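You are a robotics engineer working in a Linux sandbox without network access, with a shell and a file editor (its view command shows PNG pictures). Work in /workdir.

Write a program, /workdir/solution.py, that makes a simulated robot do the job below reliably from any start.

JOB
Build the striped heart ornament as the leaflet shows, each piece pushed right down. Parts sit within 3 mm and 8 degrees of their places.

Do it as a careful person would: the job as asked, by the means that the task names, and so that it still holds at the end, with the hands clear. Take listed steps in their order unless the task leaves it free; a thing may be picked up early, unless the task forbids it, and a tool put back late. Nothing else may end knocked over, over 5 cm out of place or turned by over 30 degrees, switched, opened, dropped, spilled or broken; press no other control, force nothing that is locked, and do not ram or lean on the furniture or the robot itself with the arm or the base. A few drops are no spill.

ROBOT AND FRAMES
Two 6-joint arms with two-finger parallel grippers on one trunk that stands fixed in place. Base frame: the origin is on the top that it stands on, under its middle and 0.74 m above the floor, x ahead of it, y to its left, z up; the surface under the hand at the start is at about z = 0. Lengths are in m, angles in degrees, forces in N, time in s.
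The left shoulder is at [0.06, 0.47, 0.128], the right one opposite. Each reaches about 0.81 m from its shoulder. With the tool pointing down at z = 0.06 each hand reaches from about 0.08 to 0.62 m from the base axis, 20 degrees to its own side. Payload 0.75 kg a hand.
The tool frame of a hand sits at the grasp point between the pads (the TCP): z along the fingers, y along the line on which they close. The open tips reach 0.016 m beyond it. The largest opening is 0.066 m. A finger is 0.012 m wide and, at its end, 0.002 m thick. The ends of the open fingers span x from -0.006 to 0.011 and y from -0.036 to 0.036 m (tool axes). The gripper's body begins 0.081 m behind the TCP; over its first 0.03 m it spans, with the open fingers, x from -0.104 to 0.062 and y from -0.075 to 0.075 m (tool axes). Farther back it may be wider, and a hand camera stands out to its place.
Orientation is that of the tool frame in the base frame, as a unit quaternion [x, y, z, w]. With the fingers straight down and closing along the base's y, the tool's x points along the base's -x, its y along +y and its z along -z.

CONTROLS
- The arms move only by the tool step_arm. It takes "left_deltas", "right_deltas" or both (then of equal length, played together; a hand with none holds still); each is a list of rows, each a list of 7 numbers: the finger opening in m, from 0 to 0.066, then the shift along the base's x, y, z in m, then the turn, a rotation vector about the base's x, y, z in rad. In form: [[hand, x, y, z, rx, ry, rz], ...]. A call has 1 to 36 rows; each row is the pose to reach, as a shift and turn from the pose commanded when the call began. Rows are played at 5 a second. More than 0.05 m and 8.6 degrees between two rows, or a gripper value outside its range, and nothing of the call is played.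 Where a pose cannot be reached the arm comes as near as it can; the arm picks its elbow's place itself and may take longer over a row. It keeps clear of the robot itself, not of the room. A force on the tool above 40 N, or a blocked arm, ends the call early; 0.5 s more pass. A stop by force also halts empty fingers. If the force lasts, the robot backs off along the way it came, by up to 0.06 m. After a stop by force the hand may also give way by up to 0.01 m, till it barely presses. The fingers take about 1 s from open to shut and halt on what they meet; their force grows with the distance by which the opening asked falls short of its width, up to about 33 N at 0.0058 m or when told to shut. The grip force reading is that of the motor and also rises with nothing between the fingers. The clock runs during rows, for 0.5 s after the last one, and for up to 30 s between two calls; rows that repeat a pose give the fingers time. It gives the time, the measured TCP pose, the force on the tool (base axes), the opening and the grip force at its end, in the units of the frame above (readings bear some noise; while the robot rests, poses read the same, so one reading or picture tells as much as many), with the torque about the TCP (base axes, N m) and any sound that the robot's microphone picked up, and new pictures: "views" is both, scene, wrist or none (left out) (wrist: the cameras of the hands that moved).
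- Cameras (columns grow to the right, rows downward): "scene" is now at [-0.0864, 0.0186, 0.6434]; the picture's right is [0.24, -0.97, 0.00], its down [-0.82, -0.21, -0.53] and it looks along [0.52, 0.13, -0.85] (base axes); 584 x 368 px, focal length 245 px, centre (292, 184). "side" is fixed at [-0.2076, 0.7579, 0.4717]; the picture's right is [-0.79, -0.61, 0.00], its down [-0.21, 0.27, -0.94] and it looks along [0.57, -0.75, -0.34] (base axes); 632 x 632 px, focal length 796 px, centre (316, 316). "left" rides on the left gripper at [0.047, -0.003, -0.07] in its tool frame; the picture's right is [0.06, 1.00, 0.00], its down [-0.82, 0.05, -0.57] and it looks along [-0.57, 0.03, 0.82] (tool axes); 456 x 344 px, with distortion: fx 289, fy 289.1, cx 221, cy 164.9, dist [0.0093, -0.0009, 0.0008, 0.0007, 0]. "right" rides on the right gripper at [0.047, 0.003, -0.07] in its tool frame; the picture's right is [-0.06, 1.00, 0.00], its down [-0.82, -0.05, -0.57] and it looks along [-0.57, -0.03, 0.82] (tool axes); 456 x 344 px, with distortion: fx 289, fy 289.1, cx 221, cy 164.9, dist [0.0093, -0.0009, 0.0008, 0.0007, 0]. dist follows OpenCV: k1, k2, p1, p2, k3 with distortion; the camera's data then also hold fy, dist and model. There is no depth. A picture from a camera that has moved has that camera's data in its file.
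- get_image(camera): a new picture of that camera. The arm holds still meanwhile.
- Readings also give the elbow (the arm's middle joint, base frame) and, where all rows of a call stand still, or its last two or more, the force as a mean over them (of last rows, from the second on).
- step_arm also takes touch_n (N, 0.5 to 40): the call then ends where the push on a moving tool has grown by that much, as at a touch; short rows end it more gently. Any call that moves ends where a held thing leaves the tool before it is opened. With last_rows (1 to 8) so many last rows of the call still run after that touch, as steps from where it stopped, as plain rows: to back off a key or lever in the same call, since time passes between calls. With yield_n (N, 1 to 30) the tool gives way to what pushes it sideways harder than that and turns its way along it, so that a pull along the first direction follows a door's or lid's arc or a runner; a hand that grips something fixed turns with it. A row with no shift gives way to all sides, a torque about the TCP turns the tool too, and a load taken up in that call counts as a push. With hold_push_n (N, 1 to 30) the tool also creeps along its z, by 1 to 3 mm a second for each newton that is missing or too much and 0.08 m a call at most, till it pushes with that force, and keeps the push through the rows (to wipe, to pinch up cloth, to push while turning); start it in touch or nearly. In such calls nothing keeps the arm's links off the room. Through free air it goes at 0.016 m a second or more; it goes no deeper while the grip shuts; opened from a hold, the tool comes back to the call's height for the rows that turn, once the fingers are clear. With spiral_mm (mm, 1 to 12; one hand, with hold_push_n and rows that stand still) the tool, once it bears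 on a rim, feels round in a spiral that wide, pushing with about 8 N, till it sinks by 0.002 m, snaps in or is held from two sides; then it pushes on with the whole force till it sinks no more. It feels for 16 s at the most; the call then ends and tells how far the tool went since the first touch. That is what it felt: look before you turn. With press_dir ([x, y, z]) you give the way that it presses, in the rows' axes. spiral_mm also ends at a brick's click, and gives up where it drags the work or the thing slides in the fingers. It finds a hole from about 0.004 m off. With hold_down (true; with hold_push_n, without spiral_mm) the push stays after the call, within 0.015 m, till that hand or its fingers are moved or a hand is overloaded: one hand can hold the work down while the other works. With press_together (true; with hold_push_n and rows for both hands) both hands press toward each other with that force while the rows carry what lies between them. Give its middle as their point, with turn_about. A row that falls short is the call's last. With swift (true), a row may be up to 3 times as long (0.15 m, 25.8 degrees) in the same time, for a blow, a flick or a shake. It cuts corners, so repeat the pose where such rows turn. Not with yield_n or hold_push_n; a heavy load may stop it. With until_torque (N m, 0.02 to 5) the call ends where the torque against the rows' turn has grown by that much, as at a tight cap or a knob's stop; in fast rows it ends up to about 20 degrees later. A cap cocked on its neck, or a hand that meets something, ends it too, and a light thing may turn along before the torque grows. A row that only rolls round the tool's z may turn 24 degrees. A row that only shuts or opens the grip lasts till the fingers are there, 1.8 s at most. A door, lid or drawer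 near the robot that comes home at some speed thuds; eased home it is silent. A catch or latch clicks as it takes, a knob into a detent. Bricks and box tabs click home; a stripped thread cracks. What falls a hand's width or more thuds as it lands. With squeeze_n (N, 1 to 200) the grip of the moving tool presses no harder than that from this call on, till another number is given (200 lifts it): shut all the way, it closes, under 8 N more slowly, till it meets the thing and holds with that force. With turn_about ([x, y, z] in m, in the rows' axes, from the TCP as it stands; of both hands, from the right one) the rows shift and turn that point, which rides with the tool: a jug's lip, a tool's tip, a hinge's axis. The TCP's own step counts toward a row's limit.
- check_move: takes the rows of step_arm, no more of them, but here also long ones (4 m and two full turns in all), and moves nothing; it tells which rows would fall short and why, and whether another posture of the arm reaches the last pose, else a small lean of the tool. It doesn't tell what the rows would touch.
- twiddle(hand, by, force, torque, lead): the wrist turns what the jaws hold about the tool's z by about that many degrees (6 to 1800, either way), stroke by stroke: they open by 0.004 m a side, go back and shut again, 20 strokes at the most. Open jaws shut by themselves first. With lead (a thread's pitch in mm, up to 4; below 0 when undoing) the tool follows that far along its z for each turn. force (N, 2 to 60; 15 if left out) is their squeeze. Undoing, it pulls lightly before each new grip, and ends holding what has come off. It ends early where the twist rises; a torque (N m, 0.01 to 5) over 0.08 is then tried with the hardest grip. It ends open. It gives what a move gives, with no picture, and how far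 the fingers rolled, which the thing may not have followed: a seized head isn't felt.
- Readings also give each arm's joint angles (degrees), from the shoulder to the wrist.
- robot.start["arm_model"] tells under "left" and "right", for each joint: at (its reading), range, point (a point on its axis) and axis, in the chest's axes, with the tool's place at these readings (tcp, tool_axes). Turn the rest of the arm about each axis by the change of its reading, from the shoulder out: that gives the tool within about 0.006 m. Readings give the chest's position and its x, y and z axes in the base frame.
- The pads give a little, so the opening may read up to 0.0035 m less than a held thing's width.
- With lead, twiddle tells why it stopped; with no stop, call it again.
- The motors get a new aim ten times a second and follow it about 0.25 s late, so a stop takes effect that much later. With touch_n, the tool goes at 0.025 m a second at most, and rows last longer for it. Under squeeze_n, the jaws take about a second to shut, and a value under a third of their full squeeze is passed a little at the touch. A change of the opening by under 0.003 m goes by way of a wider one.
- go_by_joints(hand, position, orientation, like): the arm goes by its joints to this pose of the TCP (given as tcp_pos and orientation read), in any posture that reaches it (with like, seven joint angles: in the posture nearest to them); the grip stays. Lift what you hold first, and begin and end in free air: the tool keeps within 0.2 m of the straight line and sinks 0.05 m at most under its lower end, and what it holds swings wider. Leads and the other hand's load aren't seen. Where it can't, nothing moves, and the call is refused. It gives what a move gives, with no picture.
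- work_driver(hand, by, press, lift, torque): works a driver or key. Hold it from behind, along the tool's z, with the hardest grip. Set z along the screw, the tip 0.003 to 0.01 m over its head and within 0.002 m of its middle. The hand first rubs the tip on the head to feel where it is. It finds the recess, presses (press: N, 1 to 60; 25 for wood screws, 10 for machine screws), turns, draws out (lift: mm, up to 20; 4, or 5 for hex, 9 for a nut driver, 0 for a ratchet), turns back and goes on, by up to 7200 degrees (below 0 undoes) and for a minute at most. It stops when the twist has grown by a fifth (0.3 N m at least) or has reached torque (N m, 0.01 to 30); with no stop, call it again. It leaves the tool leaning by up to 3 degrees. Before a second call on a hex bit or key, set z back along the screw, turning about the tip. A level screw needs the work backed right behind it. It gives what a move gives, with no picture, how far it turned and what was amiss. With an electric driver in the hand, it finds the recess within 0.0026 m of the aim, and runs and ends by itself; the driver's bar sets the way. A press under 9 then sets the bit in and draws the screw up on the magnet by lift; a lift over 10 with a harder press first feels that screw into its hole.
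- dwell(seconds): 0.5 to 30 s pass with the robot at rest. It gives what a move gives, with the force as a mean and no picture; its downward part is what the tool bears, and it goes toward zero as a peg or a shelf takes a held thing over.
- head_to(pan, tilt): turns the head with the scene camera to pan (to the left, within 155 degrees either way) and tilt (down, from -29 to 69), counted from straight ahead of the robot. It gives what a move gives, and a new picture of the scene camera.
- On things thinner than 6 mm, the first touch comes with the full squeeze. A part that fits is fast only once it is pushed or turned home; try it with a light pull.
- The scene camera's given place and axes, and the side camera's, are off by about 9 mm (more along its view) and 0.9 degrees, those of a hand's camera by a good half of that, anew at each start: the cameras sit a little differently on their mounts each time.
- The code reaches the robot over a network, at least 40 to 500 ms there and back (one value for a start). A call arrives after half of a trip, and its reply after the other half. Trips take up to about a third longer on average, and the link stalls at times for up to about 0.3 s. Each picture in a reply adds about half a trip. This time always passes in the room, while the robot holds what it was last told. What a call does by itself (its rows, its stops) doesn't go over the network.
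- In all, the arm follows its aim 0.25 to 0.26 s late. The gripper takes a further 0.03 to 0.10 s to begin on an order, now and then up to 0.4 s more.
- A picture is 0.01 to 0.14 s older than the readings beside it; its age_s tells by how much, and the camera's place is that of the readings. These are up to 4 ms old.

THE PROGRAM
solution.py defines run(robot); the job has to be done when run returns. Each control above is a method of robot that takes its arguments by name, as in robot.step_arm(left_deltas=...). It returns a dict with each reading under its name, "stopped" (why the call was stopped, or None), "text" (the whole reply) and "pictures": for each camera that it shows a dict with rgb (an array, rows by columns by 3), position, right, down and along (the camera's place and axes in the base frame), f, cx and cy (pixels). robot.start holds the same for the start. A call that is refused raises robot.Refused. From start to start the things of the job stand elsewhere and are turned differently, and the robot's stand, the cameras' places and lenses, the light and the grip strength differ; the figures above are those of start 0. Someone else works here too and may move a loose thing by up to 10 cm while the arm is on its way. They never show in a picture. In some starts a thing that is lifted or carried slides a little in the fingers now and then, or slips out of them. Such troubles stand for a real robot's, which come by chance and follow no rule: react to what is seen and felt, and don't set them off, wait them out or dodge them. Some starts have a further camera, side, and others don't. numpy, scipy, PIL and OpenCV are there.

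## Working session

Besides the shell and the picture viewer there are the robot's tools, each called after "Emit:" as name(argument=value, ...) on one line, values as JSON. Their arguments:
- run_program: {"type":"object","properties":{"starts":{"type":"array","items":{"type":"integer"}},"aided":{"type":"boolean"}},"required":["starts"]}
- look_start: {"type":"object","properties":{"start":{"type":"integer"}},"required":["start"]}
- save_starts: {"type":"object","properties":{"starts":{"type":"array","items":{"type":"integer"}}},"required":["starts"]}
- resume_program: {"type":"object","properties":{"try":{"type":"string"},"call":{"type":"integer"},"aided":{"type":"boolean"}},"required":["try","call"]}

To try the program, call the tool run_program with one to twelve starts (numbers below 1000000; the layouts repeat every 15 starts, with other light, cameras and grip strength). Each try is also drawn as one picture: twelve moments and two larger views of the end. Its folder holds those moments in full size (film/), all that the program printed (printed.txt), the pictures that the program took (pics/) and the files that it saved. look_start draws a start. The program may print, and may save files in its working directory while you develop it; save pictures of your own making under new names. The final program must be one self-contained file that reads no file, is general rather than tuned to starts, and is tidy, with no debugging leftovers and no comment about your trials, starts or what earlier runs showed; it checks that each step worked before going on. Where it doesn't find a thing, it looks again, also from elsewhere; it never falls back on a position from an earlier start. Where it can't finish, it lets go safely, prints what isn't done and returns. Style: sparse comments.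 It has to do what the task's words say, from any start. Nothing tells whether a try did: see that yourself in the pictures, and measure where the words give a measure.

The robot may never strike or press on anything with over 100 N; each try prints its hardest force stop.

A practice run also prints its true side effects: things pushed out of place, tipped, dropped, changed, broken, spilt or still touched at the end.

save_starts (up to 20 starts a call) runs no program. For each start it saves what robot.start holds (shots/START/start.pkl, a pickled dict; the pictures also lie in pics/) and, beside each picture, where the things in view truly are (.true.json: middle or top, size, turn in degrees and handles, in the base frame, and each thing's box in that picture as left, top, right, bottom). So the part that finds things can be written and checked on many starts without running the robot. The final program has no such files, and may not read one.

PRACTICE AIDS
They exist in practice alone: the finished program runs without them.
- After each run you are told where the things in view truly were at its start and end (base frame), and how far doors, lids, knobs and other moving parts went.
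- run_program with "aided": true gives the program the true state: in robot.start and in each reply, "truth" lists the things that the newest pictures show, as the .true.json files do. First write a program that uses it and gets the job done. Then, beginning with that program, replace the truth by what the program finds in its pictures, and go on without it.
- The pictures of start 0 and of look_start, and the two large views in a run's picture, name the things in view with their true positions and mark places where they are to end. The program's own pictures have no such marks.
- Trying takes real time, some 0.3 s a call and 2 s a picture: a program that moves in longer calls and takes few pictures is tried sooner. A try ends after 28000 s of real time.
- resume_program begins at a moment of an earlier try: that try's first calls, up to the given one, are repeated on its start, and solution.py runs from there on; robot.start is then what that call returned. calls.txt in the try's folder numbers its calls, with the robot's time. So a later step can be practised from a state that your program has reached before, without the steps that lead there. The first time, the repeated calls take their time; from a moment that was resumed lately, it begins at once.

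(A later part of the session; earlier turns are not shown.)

```bash
cd /workdir; cat src/g_pieces.py src/d_world.py
```

```text
# ---------------------------------------------------------------- pieces and ways to hold them

Grip = namedtuple("Grip", "pose width")
Pick = namedtuple("Pick", "hand twin grip opening way")
Goal = namedtuple("Goal", "cost seat twin")
Meeting = namedtuple("Meeting", "place twin grip")
TILTS = (-45, -30, -15, 0, 10, 20, 30, 40, 50, 60)
PLAY = 0.02
LIFT = 0.028


class Piece(Thing):
    """A part of the ornament. It slides down over its support, or into it, by its stroke to a seat on the base."""

    def __init__(self, name, shape, colour, height, stroke, support, grips, places=(0,)):
        super().__init__(name, shape, colour)
        self.seats = [shift(x * MM, 0, height * MM) for x in places]
        self.stroke, self.support = stroke * MM, support
        self.seat = self.width = self.gripped = None
        self.lifts, self.detours, self.balked, self.accessible = 0, 0, False, False
        self.sole = np.array([0, 0, shape.foot(np.eye(4))])
        own = Obstacles(shape.at(np.eye(4)))
        self.grips = [grip for grip in grips if own.gap(hand_solids(grip.pose, grip.width + 9 * MM)) > 4 * MM]


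def grips(width, pads, faces=(0,), tilts=TILTS):
    """The wrist leans towards the piece's x by the tilt, with the camera on top."""
    return [Grip(turn("x", face) @ shift(x * MM, 0, z * MM) @ turn("y", 180 + tilt) @ inv(PAD), width * MM)
            for face in faces for x, z in pads for tilt in tilts]


def make_pieces(base):
    dowel = Piece("dowel", dowel_shape(), None, 74.5, 22, base,
                  grips(12, [(-2, 0), (-2, 45), (3.5, 0), (3.5, 45)], tilts=(50, 60, 72, 90, 108)))
    pieces = [dowel, Piece("spool", spool_shape(), None, 33, 139, dowel,
                           grips(32, [(-4, 12)], tilts=(0, 25, 48, 50, 52, 56, 70, 90)))]
    widths = (26, 70, 110, 142, 162, 168)
    for k, colour in enumerate(("purple", "blue", "white", "teal", "pink")):
        bottom, top = widths[k:k + 2]
        ways = grips(22, [(0, 2.5), (12, 2.5), (min(45, 0.28 * top), 2.5)])
        ways += grips(22, [(0, 1), (min(30, 0.4 * bottom), 1)], [180])
        ways += grips(23, [(min(x, 0.4 * bottom), 1.5) for x in (0, 12, 30)], [90, 270])
        pieces.append(Piece(f"{colour} slat", slat_shape(bottom, top, colour == "pink"), colour,
                            61.5 + 23 * k, 105 - 23 * k, dowel, ways))
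    ways = grips(22, [(0, 0), (12, 0), (22, -2)]) + grips(22, [(0, 6), (20, 8)], [180])
    ways += grips(40, [(0, 1.5)], [90, 270])
    return pieces + [Piece(f"{which} red lobe", lobe_shape(), "red", 185, 12, pieces[-1], ways, (-42, 42))
                     for which in ("first", "second")]


def free_seats(world, piece):
    taken = [other.seat for other in world.things if isinstance(other, Piece) and other.seat is not None]
    return [seat for seat in piece.seats if all(distance(seat, other) > MM for other in taken)]


def tightness(gap):
    return (max(0.018 - gap, 0) / 0.005) ** 2 + (max(0.008 - gap, 0) / MM) ** 2 if gap > 2.5 * MM else np.inf


def awkwardness(piece, grasp):
    """How badly a tool pose, in the frame of the upright piece, suits putting it in."""
    pad, tilt = (grasp @ PAD)[:3, 3], np.arctan2(grasp[2, 0], -grasp[2, 2]) / DEG
    if abs(grasp[2, 1]) > 0.2 or not 5 < tilt < 78 or norm(pad[:2]) > 0.027:
        return np.inf
    return (max(30 - tilt, 0) / 12) ** 2 + tilt / 40 + (norm(pad) / 0.018) ** 2


class Planner:
    """Finds ways to get one piece to its seat: at once, or by way of a free spot or of the other hand."""

    def __init__(self, world, piece, base, board, built=()):
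        self.world, self.piece, self.base, self.board = world, piece, base, board
        planned = [part for other in built for seat in other.seats for part in other.shape.at(base.pose @ seat)]
        self.rooms = {hand: Room(world, hand, [piece, *built], planned, other_parked=True) for hand in HANDS}
        self.bench = Obstacles([(FLOOR, shift(z=-BOARD_TOP))] + BOARD.at(board.pose))
        self.upright = [twin for twin in piece.shape.twins if twin[2, 2] > 0.5]
        self.seats = free_seats(world, piece)

    @cached_property
    def when_due(self):
        """The planner for the time when the earlier pieces are in."""
        earlier = self.world.things[:self.world.things.index(self.piece)]
        built = [other for other in earlier if isinstance(other, Piece) and other.seat is None]
        return Planner(self.world, self.piece, self.base, self.board, built) if built else self

    def goal(self, hand, grip, margin=3):
        room, best = self.rooms[hand], Goal(np.inf, None, None)
        awkward = awkwardness(self.piece, grip.pose)
        for seat, twin in itertools.product(self.seats, self.upright):
            down = self.base.pose @ seat @ twin @ grip.pose
            way = [shift(z=z) @ down for z in np.linspace(0, self.piece.stroke + 0.03, 4)]
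            if awkward < best.cost and all(room.reaches(T, margin) for T in way):
                q = joints_for(hand, down)
                cost = awkward + tightness(min(room.gap(T, grip.width + 0.03, low=True) for T in way))
                cost += (max(65 - q[2], 0) / 15) ** 2 + (max(35 - q[4], q[4] - 90, 0) / 15) ** 2
                best = min(best, Goal(cost, seat, twin), key=lambda goal: goal.cost)
        return best

    @cached_property
    def goal_costs(self):
        swings = [PAD @ turn("y", angle) @ inv(PAD) for angle in (-3, 3)]
        return {hand: [max(self.goal(hand, Grip(grip.pose @ swing, grip.width)).cost for swing in swings)
                       for grip in self.piece.grips] for hand in HANDS}

    def access(self, hand, grip, pose, lift=LIFT):
        """The cost of gripping the piece where it has this pose, the opening for it, and the shifts that lead away."""
        room, T, best = self.rooms[hand], pose @ grip.pose, (np.inf, None, None)
        if T[2, 2] > -0.3 or not room.reaches(T, 3):
            return best
        load, own = self.piece.shape.at(inv(grip.pose)), Obstacles(self.piece.shape.at(pose))
        resting = min(room.things.gap(self.piece.shape.at(pose)) - MM, 8 * MM)
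        outward = unit((pose - self.base.pose)[:3, 3] * [1, 1, 0])
        for opening, direction in itertools.product((PLAY, 0.6 * PLAY), ([0, 0, 1], -T[:3, 2], outward + [0, 0, 1])):
            extra, opening = 2 * (opening < PLAY), grip.width + opening
            if best[0] <= extra or self.bench.gap(hand_solids(T, opening)[:2]) < 0:
                continue
            way = [np.array([0, 0, lift]) + share * 0.08 * unit(np.array(direction)) for share in (0, 0.33, 0.67, 1)]
            cost = extra + tightness(room.gap(T, opening, low=True))
            for U in [shift(*step) @ T for step in way]:
                if cost < best[0]:
                    free = room.things.gap([(solid, U @ V) for solid, V in load]) > resting
                    cost = max(cost, extra + tightness(room.gap(U, opening, low=True))) if free else np.inf
            steps = np.r_[np.linspace(0, way[0], 4), np.linspace(way[0], way[-1], 9)]
            if cost < best[0] and all(own.gap(hand_solids(shift(*step) @ T, opening)) > 4 * MM for step in steps):
                best = cost, opening, (way[0], way[-1])
        return best

    def pick(self, lift=LIFT):
        """The cost and plan of the best grip; the more often the piece was lifted in vain, the more they vary."""
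        options, chance = [], np.random.default_rng(self.piece.lifts)
        for hand, twin in itertools.product(HANDS, self.piece.shape.twins):
            for grip, goal_cost in zip(self.piece.grips, self.goal_costs[hand]):
                T = self.piece.pose @ twin @ grip.pose
                if T[2, 2] < -0.3 and self.rooms[hand].reaches(T, 3):
                    upright = grip.pose[2, 2] < -0.4
                    detour = (8 if upright else 13) + (goal_cost == np.inf) + 5 * self.piece.detours
                    onward = min(goal_cost, detour + norm((grip.pose @ PAD)[:3, 3]) / 0.05)
                    onward += (max(60 - joints_for(hand, T)[2], 0) / 20) ** 2
                    onward += chance.uniform(0, max(self.piece.lifts - 1, 0))
                    options.append((onward, not upright and goal_cost == np.inf, hand, twin, grip))
        best, least = None, np.inf
        for onward, handed_over, hand, twin, grip in sorted(options, key=lambda option: option[0]):
            if onward < least:
                cost, opening, way = self.access(hand, grip, self.piece.pose @ twin, lift)
                if handed_over and cost + onward < least:
                    cost += self.meeting(hand, grip)[0]
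                if cost + onward < least:
                    best, least = Pick(hand, twin, grip, opening, way), cost + onward
        return least, best

    def spot(self, hand, grip, rests):
        """A pose on the board in which to leave the piece for a better grip, and the way there."""
        shape, here = self.piece.shape, self.world.pose(self.piece)
        lying = [rest @ twin for rest in rests for twin in shape.twins if (rest @ twin @ grip.pose)[2, 2] < -0.3]
        if not lying:
            return None
        rest = min(lying, key=lambda T: (T @ grip.pose)[2, 2])
        onward = sorted(((cost, taker, other) for taker, costs in self.when_due.goal_costs.items()
                         for other, cost in zip(self.piece.grips, costs)), key=lambda option: option[0])
        grid = itertools.product(np.linspace(-0.3, 0.3, 16), np.linspace(-0.1, 0.1, 6), range(0, 360, 30))
        poses = [shift(x, y, BOARD_TOP - shape.foot(rest)) @ turn("z", angle) @ rest for x, y, angle in grid]
        poses = [self.board.pose @ T for T in poses if (np.abs(apply(T, shape.corners)[:, :2]) < [0.32, 0.14]).all()]
        best, least = None, np.inf
        for tried, T in enumerate(sorted(poses, key=lambda T: distance(T, here) + angle_between(T, here) * MM)):
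            if least > 0.5 + tried / 150 and self.rooms[hand].things.gap(shape.at(T)) > 0.015:
                cost, opening, way = self.access(hand, grip, shift(z=3 * MM) @ T)
                if cost < least and rest[2, 2] > 0.5:
                    further = min(least - cost, 20)
                    for (goal_cost, taker, other), twin in itertools.product(onward, self.upright):
                        extra = goal_cost - onward[0][0]
                        if extra < further:
                            further = min(further, extra + self.when_due.access(taker, other, T @ twin)[0])
                    cost += further + 0.1
                if cost < least:
                    best, least = (T, opening, way), cost
        return best

    def meeting(self, giver, grip):
        """The cost of handing the piece over, where to hold it for that, and the taker's grip."""
        taker, load = OTHER[giver], self.piece.shape.at(inv(grip.pose))
        giving = Obstacles([part for back, play in ((0, 0), (0, 0.012), (0.02, 0.012), (0.05, 0.012))
                            for part in hand_solids(grip.pose @ shift(z=-back), grip.width + play)])
        options = []
        for twin in self.piece.shape.twins:
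            for other, goal_cost in zip(self.piece.grips, self.goal_costs[taker]):
                if other.pose[2, 2] < -0.4 and other.pose[2, 0] > 0.3:
                    gap = min(giving.gap(hand_solids(twin @ other.pose @ shift(z=-back), other.width + play))
                              for back, play in ((0, 0), (0, PLAY), (0.025, PLAY)))
                    options.append((tightness(gap) + min(goal_cost, 7), twin, other))
        places = [shift(x, y, z) @ turn("z", yaw) @ turn("y", pitch) @ turn("x", roll)
                  for z in (0.16, 0.24, 0.34) for x, y in ((0.3, 0.12), (0.3, -0.12), (0.17, 0), (0.3, 0))
                  for pitch in (0, -30, 30) for yaw in (90, -90) for roll in range(0, 360, 30)]
        for cost, twin, other in sorted(options, key=lambda option: option[0])[:6]:
            for T in places if cost < np.inf else ():
                tools = {giver: T @ grip.pose, taker: T @ twin @ other.pose}
                ways = [(hand, U @ shift(z=-back)) for hand, U in tools.items() for back in (0, 0.07)]
                if (all(self.rooms[hand].reaches(U, 6) for hand, U in ways)
                        and all(self.rooms[hand].gap(U, WIDE) >= AMPLE for hand, U in ways)
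                        and self.rooms[giver].gap(tools[giver], WIDE, load) >= AMPLE and arms_apart(tools)):
                    return cost, Meeting(T, twin, other)
        return np.inf, None


def arms_apart(tools):
    limbs = {hand: limb_solids(hand, joints_for(hand, T)) for hand, T in tools.items()}
    return all(Obstacles(limbs[OTHER[hand]]).gap(limbs[hand] + hand_solids(T, WIDE)) >= AMPLE
               for hand, T in tools.items())
# ---------------------------------------------------------------- estimate

ARM_SPREAD = np.r_[np.array([0.7, 0.7, 0.7, 2.5, 2.5, 2.5]) * DEG,      # joint zeros
                   np.array([0.01, 0.15, 0.2, 0.6, 0.6, 0.6]) * DEG,    # sag for each N m
                   np.array([0.01, 0.1, 0.1, 0.2, 0.2, 0.5]) * DEG,     # play
                   spread(8, 8, 5, 0.7, 0.7, 0.7)]                      # foot
SLACK_SPREAD = np.array([0.03, 0.03, 0.03, 0.08, 0.08, 0.15]) * DEG
MOUNT_SPREAD = spread(3, 3, 6, 0.4, 0.4, 0.5)
LOOSE = spread(5, 5, 5, 4, 7, 5)
FLAT = spread(6, 6, 0.1, 0.05, 0.05, 5)
BENCH = np.array([[0.0, -0.52], [0.62, 0.52]])

Sighting = namedtuple("Sighting", "count share worst")
Fit = namedtuple("Fit", "states cov sightings")


def quality(sighting):
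    return (sighting.share + sighting.worst) / 2


class Thing:
    """Something with a shape and a pose: in the base frame, or in the frame of the hand that has it."""

    def __init__(self, name, shape, colour=None, tracked=True):
        self.name, self.shape, self.colour, self.tracked = name, shape, colour, tracked
        self.pose = self.hand = self.origin = None
        self.lost = False


class World:
    """An iterated Kalman filter over the things' poses and the errors of the arms and cameras."""

    def __init__(self, things, start):
        self.things, self.surveyed = things, False
        self.readings = {hand: Reading(hand, read_tool(start, hand), start[hand + "_width"]) for hand in HANDS}
        self.read_mounts = {}
        self.spreads = {"slack": SLACK_SPREAD, ("mount", "scene"): 2 * MOUNT_SPREAD}
        for hand in HANDS:
            self.spreads.update({("arm", hand): ARM_SPREAD, ("mount", hand): MOUNT_SPREAD})
        self.spreads.update({thing: LOOSE for thing in things})
        ends = np.cumsum([len(s) for s in self.spreads.values()])
        self.slots = {key: slice(end - len(s), end) for (key, s), end in zip(self.spreads.items(), ends)}
        self.forget_errors()

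    def forget_errors(self):
        self.cov = np.diag(np.concatenate(list(self.spreads.values())) ** 2)
        self.mean = np.zeros(len(self.cov))

    def take(self, reply):
        """Takes in the readings of a reply and returns its views."""
        pictures = {name: p for name, p in reply.get("pictures", {}).items() if ("mount", name) in self.slots}
< truncated lines 259-289 >
...nt(inv(relative))
        self.cov = F @ self.cov @ F.T

    def true_tool(self, reading, x, slack=0):
        """Where the tool is for the state x, and the twists by which the state moves it."""
        points, axes, torque = reading.screws
        arm, shoulder = self.slots["arm", reading.hand], SHOULDER[reading.hand]
        gains = np.array([np.ones(6), torque, np.tanh(torque / 0.02)])
        errors = (gains * x[arm][:18].reshape(3, 6)).sum(0) + reading.slack + slack * x[self.slots["slack"]]
        T = shoulder @ nudge(x[arm][18:]) @ inv(shoulder)
        for point, axis, error in zip(points, axes, errors):
            T = T @ nudge(np.r_[point, axis * error]) @ shift(*-point)
        screws, J = np.c_[np.cross(points, axes), axes].T, np.zeros((6, len(x)))
        J[:, self.slots["slack"]] = slack * screws
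        J[:, arm] = np.hstack([screws * gain for gain in gains] + [adjoint(shoulder)])
        return T @ reading.tool, J

    def tool(self, hand):
        return self.true_tool(self.readings[hand], self.mean)[0]

    def as_read(self, hand, T):
        """What the motors read when the tool truly has the pose T."""
        read = T
        for _ in range(3):
            read = read @ inv(self.true_tool(Reading(hand, read, 0, self.readings[hand]), self.mean)[0]) @ T
        return read

    def pose(self, thing):
        return self.tool(thing.hand) @ thing.pose if thing.hand else thing.pose

    def known(self):
        return [thing for thing in self.things if thing.pose is not None]

    def tracked(self):
        return [thing for thing in self.known() if thing.tracked and not thing.lost]

    def layout(self, view, x):
        """Poses and their derivatives for the hands, the camera and the things."""
        frames = {hand: self.true_tool(view.readings[hand], x, hand == view.camera) for hand in HANDS}
        frames[None] = np.eye(4), np.zeros((6, len(x)))

        def riding(hand, pose, key):
            T, J = frames[hand][0] @ pose @ nudge(x[self.slots[key]]), frames[hand][1].copy()
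            J[:, self.slots[key]] = adjoint(T)
            return T, J

        hand = view.camera if view.camera in HANDS else None
        frames["camera"] = riding(hand, self.read_mounts[hand] if hand else view.read, ("mount", view.camera))
        frames.update({thing: riding(thing.hand, thing.pose, thing) for thing in self.known()})
        return frames

    def camera(self, view):
        return self.layout(view, self.mean)["camera"][0]

    def mask(self, view, things=()):
        """Marks where the arms and some things are in a picture."""
        frames = self.layout(view, self.mean)
        solids = [part for thing in things for part in thing.shape.at(frames[thing][0])]
        for hand, reading in view.readings.items():
            parts = hand_solids(frames[hand][0], reading.opening)
            solids += parts[:2] if hand == view.camera else parts + limb_solids(hand, reading.q)
        view.cover([(solid, inv(frames["camera"][0]) @ T) for solid, T in solids], 2)

    def outline(self, view, thing, frames):
        eye, screens, backdrops = inv(frames["camera"][0]), [], []
        for other in self.known():
            if other is not thing and other.shape is not BOARD:
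                alike = other.colour == thing.colour and thing.colour in PAINTS
                (backdrops if alike else screens).extend(other.shape.at(eye @ frames[other][0]))
        return view.outline(thing.shape, eye @ frames[thing][0], screens, backdrops)

    def measure(self, view, line, colour, A, reach):
        """Seeks an outline's edges as far off as its doubt asks for, but within reach."""
        p = line.points
        pull = np.c_[line.normals, -(line.normals * p[:, :2]).sum(1) / p[:, 2]] * view.focal[0] / p[:, 2:]
        rows = np.c_[pull, np.cross(p, pull)]
        doubt = np.sqrt(((rows @ (A @ self.cov @ A.T)) * rows).sum(1))
        span = np.minimum(reach, 2.5 + 3 * np.maximum(doubt, np.median(doubt)))
        moves, found = (view.colour_steps if colour and span.max() > 6 else view.edge_steps)(line, colour, span[:, None])
        shared = np.bincount(line.stretch, found)[line.stretch]
        bias = 0.06 + (0.08 * MM * view.focal[0] / p[:, 2]) ** 2 + (line.sliver / 2) ** 2
        return rows, moves, found / (0.15 + shared * bias) / np.maximum(1, span / 3) ** 2, span

    def solve(self, views, subjects, reach=60.0, trust=1.0, guess=None):
        """Fits the state, with a slack for each view; subjects gives (outline, colour, derivative)."""
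        size, count = len(self.mean), len(views)
        places = {view: np.r_[size + 6 * k:size + 6 * k + 6, 6:size] for k, view in enumerate(views)}
        torques = np.array([view.readings.get(view.camera, view.readings["left"]).screws[2] for view in views])
        slack = (SLACK_SPREAD * (1 + 1.5 * (np.abs(torques) < 0.03))).ravel()
        mean = np.r_[self.mean, np.zeros(6 * count)]
        prior = np.diag(np.r_[np.zeros(size), slack ** -2])
        prior[:size, :size] = np.linalg.inv(self.cov)
        x, finishing = mean if guess is None else np.r_[guess, np.zeros(6 * count)], 2
        while finishing:
            terms = []
            for view, place in places.items():
                frames = self.layout(view, x[place])
                camera, camera_J = frames["camera"]
                for line, colour, J in subjects(view, frames):
                    if len(line.points) >= 4:
                        A = adjoint(inv(camera)) @ (J - camera_J)
                        used = A.any(0)
                        terms.append((place[used], A[:, used], *self.measure(view, line, colour, A, reach)))
            step = np.zeros(len(x))
            for sharpness in (1, 3, 4):
                information, gradient = prior.copy(), prior @ (mean - x)
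                for used, A, rows, moves, weights, span in terms:
                    weights = trust * weights / (1 + ((moves - rows @ (A @ step[used])) * sharpness / span) ** 2)
                    information[np.ix_(used, used)] += A.T @ (rows.T @ (rows * weights[:, None])) @ A
                    gradient[used] += A.T @ (rows.T @ (weights * moves))
                step = np.linalg.solve(information, gradient)
            x = x + step
            reach = max(2, 0.7 * max([term[-1].max() for term in terms], default=0))
            finishing -= reach == 2
        cov = np.linalg.inv(information)[:size, :size]
        return {view: x[place] for view, place in places.items()}, (cov + cov.T) / 2

    def fit(self, views, things, **options):
        """The best state for some views, and how much of each thing's outline bears it out."""
        def subjects(view, frames):
            return [(self.outline(view, thing, frames), thing.colour, frames[thing][1]) for thing in things]

        for view in views:
            self.mask(view)
        states, cov = self.solve(views, subjects, **options)
        return Fit(states, cov, self.sightings(states, things))

    def sightings(self, states, things):
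        sums = {thing: np.zeros(3) for thing in things}
        for view, x in states.items():
            frames = self.layout(view, x)
            for thing in things:
                line = self.outline(view, thing, frames)
                if len(line.points) >= 4:
                    sums[thing] += len(line.points) * np.r_[1, view.confirms(line, thing.colour)]
        return {thing: Sighting(total[0], *total[1:] / max(1, total[0])) for thing, total in sums.items()}

    def accept(self, states, cov, _=None):
        for view, x in states.items():
            if view.camera in HANDS:
                view.readings[view.camera].slack += x[self.slots["slack"]]
        for thing in self.known():
            thing.pose = thing.pose @ nudge(x[self.slots[thing]])
        self.mean, self.cov = x.copy(), cov
        for key in self.things + ["slack"]:
            self.mean[self.slots[key]] = 0

    def see_fingers(self, view):
        def fingers(view, frames):
            tool, J = frames[view.camera]
            T, half = inv(frames["camera"][0]) @ tool, view.readings[view.camera].opening / 2
            return [(view.outline(shape, T @ shift(y=side * half)), "black", J) for side, shape in FINGERS.items()]

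        view.cover([], 0)
        self.accept(*self.solve([view], fingers))

    def see(self, views, things=None, **options):
        """Updates the estimate from the things that some views bear out."""
        first = fit = self.fit(views, things or self.tracked(), **options)
        agreeing = [thing for thing, sighting in fit.sightings.items() if sighting.share > 0.55 or not sighting.count]
        if len(agreeing) < len(fit.sightings):
            fit = self.fit(views, agreeing, **options)
        self.accept(*fit)
        return first.sightings | fit.sightings

    def choose(self, views, thing, poses, deviations, about=np.eye(4), favour=0):
        """Fits a thing from each of some poses and keeps the best fit, which with a favour may be the present one."""
        def trial(reach, bonus=0):
            fit = self.fit(views, [thing], reach=reach)
            sighting = fit.sightings[thing]
            merit = quality(sighting) * sighting.count / (sighting.count + 8 * len(views))
            return merit + bonus, thing.pose @ nudge(fit.states[views[0]][self.slots[thing]]), self.cov.copy()

        trials = [trial(5, favour)] if favour else []
        for pose, reach in itertools.product(poses, (5, 30)):
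            self.put(thing, pose, deviations, about, thing.hand)
            trials.append(trial(reach))
        _, thing.pose, self.cov = max(trials, key=lambda result: result[0])
        return self.see(views, [thing], reach=3)[thing]

    def recalibrate(self, finger_views, views):
        """Fits everything afresh to all views at once."""
        guess = self.mean
        self.forget_errors()
        for view in finger_views + views:
            for reading in view.readings.values():
                reading.slack[:] = 0
        for view in finger_views:
            self.see_fingers(view)
        fit = self.fit(views, self.tracked(), guess=guess, reach=12)
        good = [thing for thing, sighting in fit.sightings.items() if sighting.share > 0.7]
        self.accept(*(self.fit(views, good, guess=guess, reach=12) if 2 < len(good) < len(fit.sightings) else fit))
        return fit.sightings

    def slides(self, views, thing, gripped):
        """The likeliest poses of a held thing that may have slid or swung from where it was gripped."""
        tools = {view: inv(self.camera(view)) @ self.tool(thing.hand) for view in views}
        shifts = box(np.arange(-24, 25), [0], np.arange(-24, 25)) * 0.7 * MM
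        found = []
        for swing in np.arange(-24, 25, 3):
            pose = PAD @ turn("y", swing) @ inv(PAD) @ gripped
            agreeing, seen = sum(view.agreement(view.outline(thing.shape, T @ pose), thing.colour, shifts @ T[:3, :3].T)
                                 for view, T in tools.items())
            pads = apply(inv(pose), PAD[:3, 3] - shifts)
            pinched = np.any([solid.apart(pads) < 5 * MM for solid in thing.shape.solids], 0)
            scores = pinched + agreeing / (seen + 0.1) - 3 * norm(shifts, axis=1) - 0.002 * abs(swing)
            found.append((scores.max(), shift(*shifts[scores.argmax()]) @ pose))
        return [pose for _, pose in sorted(found, key=lambda pair: -pair[0])[:3]]

    def ground(self, points):
        """The height of the bench, the board or the base under some points."""
        heights = np.zeros(len(points))
        for thing in self.known():
            if thing.shape in (BOARD, BASE):
                solid = thing.shape.solids[0]
                over = solid.apart(apply(inv(thing.pose), points) * [1, 1, 0] + solid.centre) < 0
                heights = np.maximum(heights, over * apply(thing.pose, solid.corners)[:, 2].max())
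        return heights

    def search(self, views, thing, stances, area=BENCH, grounded=False, step=2 * MM):
        """Slides a thing over the bench in each stance; gives the best (score, pose), well apart."""
        for view in views:
            self.mask(view, [other for other in self.known() if other is not thing and not other.lost
                             and other.shape not in (BOARD, BASE) and thing.tracked])
        eyes = {view: inv(self.camera(view)) for view in views}
        lift = np.array([0, 0, np.mean([T[2, 3] for T in stances])])
        cells = box(np.arange(-10, 11), np.arange(-10, 11), [0]) * step
        hints = {view: view.hints(thing.colour) if thing.tracked else np.ones_like(view.light) for view in views}

        def scores(lines, shifts, points):
            agreeing, seen = sum(view.agreement(Outline(*[column[::1 + len(column) // points] for column in line]),
                                                thing.colour, shifts @ eyes[view][:3, :3].T) for view, line in lines)
            return agreeing / (seen + 0.3 * len(views) ** 0.5)

        found = []
        for tile in box(*[np.arange(low + 10 * step, high + 10 * step, 21 * step) for low, high in area.T], [0]):
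            likely, votes, cells[:, 2] = {}, 0, grounded * self.ground(tile + cells)
            for view, eye in eyes.items():
                pixels = view.project(apply(eye, tile + cells + lift))
                likely[view] = view.shows(pixels) & (sample(hints[view], pixels[None])[0] > 0.5)
                votes += 3 * likely[view] - view.shows(pixels)
            shifts = cells[votes > 0]
            for stance in stances if len(shifts) else ():
                lines = [(view, view.outline(thing.shape, eye @ shift(*tile) @ stance, clip=False))
                         for view, eye in eyes.items() if likely[view].any()]
                short = shifts[np.argsort(-scores(lines, shifts, 30))[:12]]
                final = scores(lines, short, 200)
                found.append((final.max(), shift(*tile + short[final.argmax()]) @ stance))
        best = []
        for score, pose in sorted(found, key=lambda pair: -pair[0]):
            if len(best) < 5 and all(distance(pose, other) > 0.03 for _, other in best):
                best.append((score, pose))
        return best


def surroundings(points, margin):
    return np.clip([points[:, :2].min(0) - margin, points[:, :2].max(0) + margin], *BENCH)


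def stances(shape, rests, floors, step, around=None):
    """The different ways in which a shape can lie over the origin."""
    poses = []
    for rest in rests:
        period = next(a for a in (30, 90, 180, 360)
                      if any(angle_between(turn("z", a) @ rest, rest @ twin) < 1 for twin in shape.twins))
        angles = np.arange(0, period, step) if period > 30 else [0]
        if around is not None:
            angles = around + step * np.arange(-3, 4)
        poses += [shift(z=floor - shape.foot(rest)) @ turn("z", a) @ rest for a in angles for floor in floors]
    return poses
```

```bash
cd /workdir; cat src/h_scout.py
```

```text
# ---------------------------------------------------------------- looking

TOUR = [(0.32, 0.03), (0.3, 0.1), (0.44, 0.1), (0.44, 0.28), (0.22, 0.28), (0.16, 0.08), (0.3, 0.18), (0.32, 0.0)]
SURE = 0.7
LIKELY = 0.55
LEAN = spread(0.15, 0.15, 0.1, 0.7, 0.7, 1.2)
NUDGED = spread(0.2, 0.2, 0, 0, 0, 0.1)
DOWEL_PLAY = spread(0, 0, 0, 1.6, 1.6, 2.5)
SLAT_PLAY = spread(0, 0, 0, 0, 0, 6)
SEATED = spread(0.5, 0.5, 0.15, 0.4, 0.4, 2)


class Scout:
    """Finds the things and keeps track of them."""

    def __init__(self, robot):
        self.base = Thing("base", BASE, "stone")
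        self.base.seat = np.eye(4)
        self.board = Thing("board", BOARD, tracked=False)
        self.leaflet = Thing("leaflet", LEAFLET, "white", tracked=False)
        self.holder = Thing("dowel holder", HOLDER, tracked=False)
        self.pieces = make_pieces(self.base)
        self.dowel = self.pieces[0]
        self.world = World([self.base, self.board, self.leaflet, self.holder] + self.pieces, robot.start)
        self.robot, self.arms = robot, Arms(robot, self.world)
        self.finger_views = [view for view in self.world.take(robot.start) if view.camera in HANDS]
        self.pans = itertools.cycle((0, 15, -15))

    def overview(self, turn_head=False):
        for hand in HANDS:
            self.arms.park(hand)
        if turn_head:
            return self.world.take(self.robot.head_to(pan=next(self.pans), tilt=57))
        return self.arms.picture("scene")

    def viewpoints(self, hand, point, *reaches):
        room = Room(self.world, hand, other_parked=True)
        return [T for reach in reaches for T in viewpoints(self.world.mount(hand), point, reach)
                if room.reaches(T, 7) and room.gap(T, WIDE) >= AMPLE]

    def visit(self, hand, viewpoint):
        self.arms.park(OTHER[hand])
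        return self.arms.travel(hand, viewpoint, opening=WIDE)

    def tour(self):
        """Pictures from all over the bench, in postures as unlike as can be."""
        views = []
        for hand in HANDS:
            used = [self.world.readings[hand].q]

            def novelty(T):
                q = joints_for(hand, T)
                return norm((q - used) * [1, 1, 1, 0.7, 1, 0.4], axis=1).min() - 0.1 * abs(q[5] - used[-1][5])

            for x, y in TOUR:
                options = self.viewpoints(hand, np.array([x, y * SIDE[hand], 0.02]), 0.34, 0.39)
                if options:
                    views += self.visit(hand, max(options, key=novelty))
                    used.append(self.world.readings[hand].q)
        return views

    def close_views(self, point, reach, steepness=0.82, hands=HANDS):
        """Two slanting pictures of a point from different sides, by the nearer hand if it can."""
        screens = [part for thing in self.world.tracked() for part in thing.shape.at(self.world.pose(thing))]
        for hand in sorted(hands, key=lambda hand: bool(self.arms.held(hand)) - point[1] * SIDE[hand]):
            options = []
            for T in self.viewpoints(hand, point, reach, reach + 0.06):
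                eye = (T @ self.world.mount(hand))[:3, 3]
                side = unit(eye - point)
                near = point[None] + 0.06 * side
                if not any(solid.blocks(apply(inv(U), eye), apply(inv(U), near), 0.01)[0] for solid, U in screens):
                    options.append((T, side, 3 * norm(eye - point) + 4 * abs(side[2] - steepness)))
            if options:
                views, last = [], np.zeros(3)
                for _ in range(2):
                    here = self.world.readings[hand].q
                    T, last, _ = min(options, key=lambda option: option[2] + 3 * max(option[1] @ last, 0.6)
                                     + norm(joints_for(hand, option[0]) - here) / 400)
                    views += self.visit(hand, T)
                self.world.see(views)
                return views
        return []

    def candidates(self, views, thing, area=BENCH, rests=None, floor=0):
        if not views:
            return []
        poses = stances(thing.shape, thing.shape.rests[:rests], [floor], np.clip(0.6 / thing.shape.radius, 7.5, 15))
        return [pose for score, pose in self.world.search(views, thing, poses, area, not floor) if score > 0.15]

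    def plausibility(self, piece):
        """Nil if the piece would reach into something, and less than one if nothing known bears it."""
        def gap(without):
            others = [part for thing in self.world.known() if thing not in without and not thing.lost
                      for part in thing.shape.at(self.world.pose(thing))]
            return Obstacles(others + [(FLOOR, shift(z=-BOARD_TOP))]).gap(piece.shape.at(piece.pose))

        return (gap([piece, piece.support, self.holder, self.board]) > -5 * MM) * (0.85 + 0.15 * (gap([piece]) < 6 * MM))

    def identify(self, piece, views, near):
        """Works out how a piece lies near a pose, flat or else propped up; tells how well that fits."""
        shape, area, poses = piece.shape, near[:2, 3] + np.array([[-0.02], [0.02]]), [near]
        flat = [stances(shape, [rest], [0], 5) for rest in shape.rests]
        propped = [stances(shape, [turn("y", slant) @ rest for slant in (15, 30, 45)], (0, 0.01, 0.025), 7.5)
                   for rest in shape.rests]
        for ways in (flat, propped):
            poses += [pose for way in ways for _, pose in self.world.search(views, piece, way, area, ways is flat)[:1]]
            sighting = self.world.choose(views, piece, poses, LOOSE)
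            score = quality(sighting) * (sighting.count > 60) * self.plausibility(piece)
            if not 0.25 < score < SURE:
                break
            poses = [piece.pose]
        return score

    def locate(self, piece, leads, views=None):
        """Follows some leads till one shows the piece for sure, or else takes the best."""
        best, least = None, LIKELY
        for near in leads:
            piece.pose = None
            shown = views or self.close_views(near[:3, 3], 0.23 if self.world.surveyed else 0.3)
            score = self.identify(piece, shown, near) if shown else 0
            if score > least:
                best, least = piece.pose, score
            if score > SURE:
                return
            piece.pose = None
        if best is not None:
            self.world.put(piece, best, 0.4 * LOOSE)

    def seat_under(self, piece, pose):
        seats = [seat for seat in free_seats(self.world, piece) if norm((pose - self.base.pose @ seat)[:2, 3]) < 0.012]
        return seats[0] if seats else None

    def leads(self, piece, last):
        """Places to look at closely: on the seat, along the way that the piece came, and then anywhere."""
        if last is not None:
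            seat = self.seat_under(piece, last)
            if seat is not None:
                yield self.base.pose @ seat
            ends = np.array([T[:3, 3] for T in (last, piece.origin) if T is not None])
            views, area = self.overview(), surroundings(ends, 0.14)
            if piece.colour:
                yield from self.candidates(views, piece, area)[:2]
            for x, y, _ in np.linspace(ends[0], ends[-1], 1 + int(norm(ends[0] - ends[-1]) / 0.15)):
                views += self.close_views(np.array([x, y, 0.02]), 0.3)
            yield from self.candidates(views, piece, area)[:3]
            if seat is not None:
                yield self.base.pose @ shift(z=piece.stroke) @ seat
        if piece.colour:
            yield from self.candidates(self.overview(), piece)[:1]
        yield from self.candidates(self.tour(), piece)[:4]

    def find(self, piece):
        last, piece.pose, piece.lost, piece.accessible = piece.pose, None, False, False
        self.world.surveyed = self.dowel.pose is not None
        self.locate(piece, self.leads(piece, last))
        self.world.surveyed, piece.origin = self.dowel.pose is not None, None

    def glance(self, scene):
        """Takes a first guess at the things from one picture of the head."""
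        world = self.world
        for thing in world.things:
            thing.pose = None
        world.forget_errors()
        world.put(self.leaflet, world.search(scene, self.leaflet, stances(LEAFLET, LEAFLET.rests, [0], 4, 0))[0][1], FLAT)
        for thing in [self.base] + [piece for piece in self.pieces if piece.colour]:
            for pose in self.candidates(scene, thing, rests=1, floor=BOARD_TOP)[:1]:
                world.put(thing, pose, FLAT if thing is self.base else LOOSE)
        if self.base.pose is None:
            raise Setback("the base is not to be seen")
        world.see(scene, trust=0.03)

    def settle(self, views, thing, near, reach):
        poses = stances(thing.shape, thing.shape.rests, [0], 1, heading(near))
        self.world.put(thing, self.world.search(views, thing, poses, near[:2, 3] + [[-reach], [reach]])[0][1], FLAT)

    def level(self, thing):
        """A thing that stands nearly flat on the ground does so exactly, and so tells which way is up."""
        place = thing.pose[:3, 3]
        flat = shift(*place[:2], self.world.ground(place[None])[0] - thing.shape.foot(np.eye(4)))
        flat = flat @ turn("z", heading(thing.pose))
        if distance(flat, thing.pose) < 3 * MM and angle_between(flat, thing.pose) < 0.1 / thing.shape.radius:
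            self.world.put(thing, flat, LOOSE if thing is self.dowel else FLAT)

    def survey(self):
        """Finds the things, and learns the errors of the arms and cameras from them."""
        world, scene = self.world, self.overview(turn_head=True)
        self.glance(scene)
        for view in self.finger_views:
            world.see_fingers(view)
        # arms whose errors are not yet known keep farther from the leaflet
        leaflet, self.leaflet.pose = self.leaflet.pose, self.leaflet.pose @ shift(-0.04)
        views = self.tour()
        self.leaflet.pose = leaflet
        for view in views:
            world.see([view], trust=0.03)
        views += scene
        sightings = world.recalibrate(self.finger_views, views)
        if quality(sightings[self.base]) < SURE:
            raise Setback("the pictures do not agree on the base")
        self.settle(views, self.leaflet, shift(*leaflet[:3, 3]) @ turn("z", heading(self.base.pose) % 180 - 90), 0.06)
        self.leaflet.pose = self.leaflet.pose @ shift(-5 * MM)
        self.settle(views, self.board, self.base.pose, 0.1)
        doubtful = [piece for piece in self.pieces if piece not in sightings or quality(sightings[piece]) < SURE + 0.1]
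        for piece in doubtful:
            piece.lost = True
        for piece in reversed(doubtful):
            if piece.pose is not None:
                self.locate(piece, [piece.pose], views)
            if piece.pose is None:
                area = surroundings(apply(self.board.pose, BOARD.corners), -0.02) if piece is self.dowel else BENCH
                self.locate(piece, self.candidates(views, piece, area, rests=1)[:3], views)
        for piece in world.tracked():
            self.level(piece)
        world.surveyed = self.dowel.pose is not None
        if world.surveyed:
            foot = shift(*self.dowel.pose[:2, 3], BOARD_TOP + 0.01)
            world.put(self.holder, foot @ turn("z", heading(self.dowel.pose)), FLAT)
        world.recalibrate(self.finger_views, views)

    def unsettle(self, deviations=SEATED):
        """Allows for what a touch may have done to the parts that are in."""
        self.world.loosen(self.base, NUDGED)
        for piece in self.pieces:
            if piece.seat is not None:
                relative, sole = inv(piece.support.seat) @ piece.seat, shift(*piece.sole)
                askew = [inv(piece.support.pose @ relative) @ piece.pose @ twin for twin in piece.shape.twins]
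                play, doubt = (DOWEL_PLAY, LEAN) if piece is self.dowel else (SLAT_PLAY, deviations)
                kept = nudge(np.clip(twist_of(max(askew, key=np.trace)), -play, play))
                self.world.put_on(piece, piece.support, relative @ sole @ kept @ inv(sole), doubt, sole)

    def check_base(self, sightings):
        if not self.base.lost and sightings[self.base].count > 80 and sightings[self.base].share < 0.3:
            self.base.lost = True
            raise Setback("the base is not where it was")

    def find_base(self):
        world, last, scene = self.world, self.base.pose, self.overview()
        stack = [piece for piece in self.pieces if piece.seat is not None]
        for piece in stack:
            piece.lost = True
        for pose in self.candidates(scene, self.base, surroundings(last[None, :3, 3], 0.14), floor=BOARD_TOP)[:1]:
            world.put(self.base, min((pose @ twin for twin in BASE.twins), key=lambda T: angle_between(T, last)), FLAT)
        self.unsettle()
        if self.base.lost:
            raise Setback("the base is not to be seen")
        world.see(scene)
        self.close_views(self.base.pose[:3, 3], 0.36)

    def review(self, wanted):
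        """Checks from the head whether pieces were moved, and makes sure of where the wanted one is."""
        world, scene = self.world, self.overview()
        lying = [piece for piece in self.pieces if piece in world.tracked() and piece.colour and piece.seat is None]
        sightings = world.fit(scene, lying + [self.base], reach=3).sightings
        self.check_base(sightings)
        for piece in lying:
            if sightings[piece].count > 30 and sightings[piece].share < 0.4:
                for pose in self.candidates(scene, piece, surroundings(piece.pose[None, :3, 3], 0.12))[:1]:
                    piece.pose, piece.lost = pose, True
        for piece in self.pieces:
            if piece.lost or piece is wanted and piece.pose is None:
                self.find(piece)
        if wanted.pose is None:
            raise Setback(f"the {wanted.name} is not to be seen")
```

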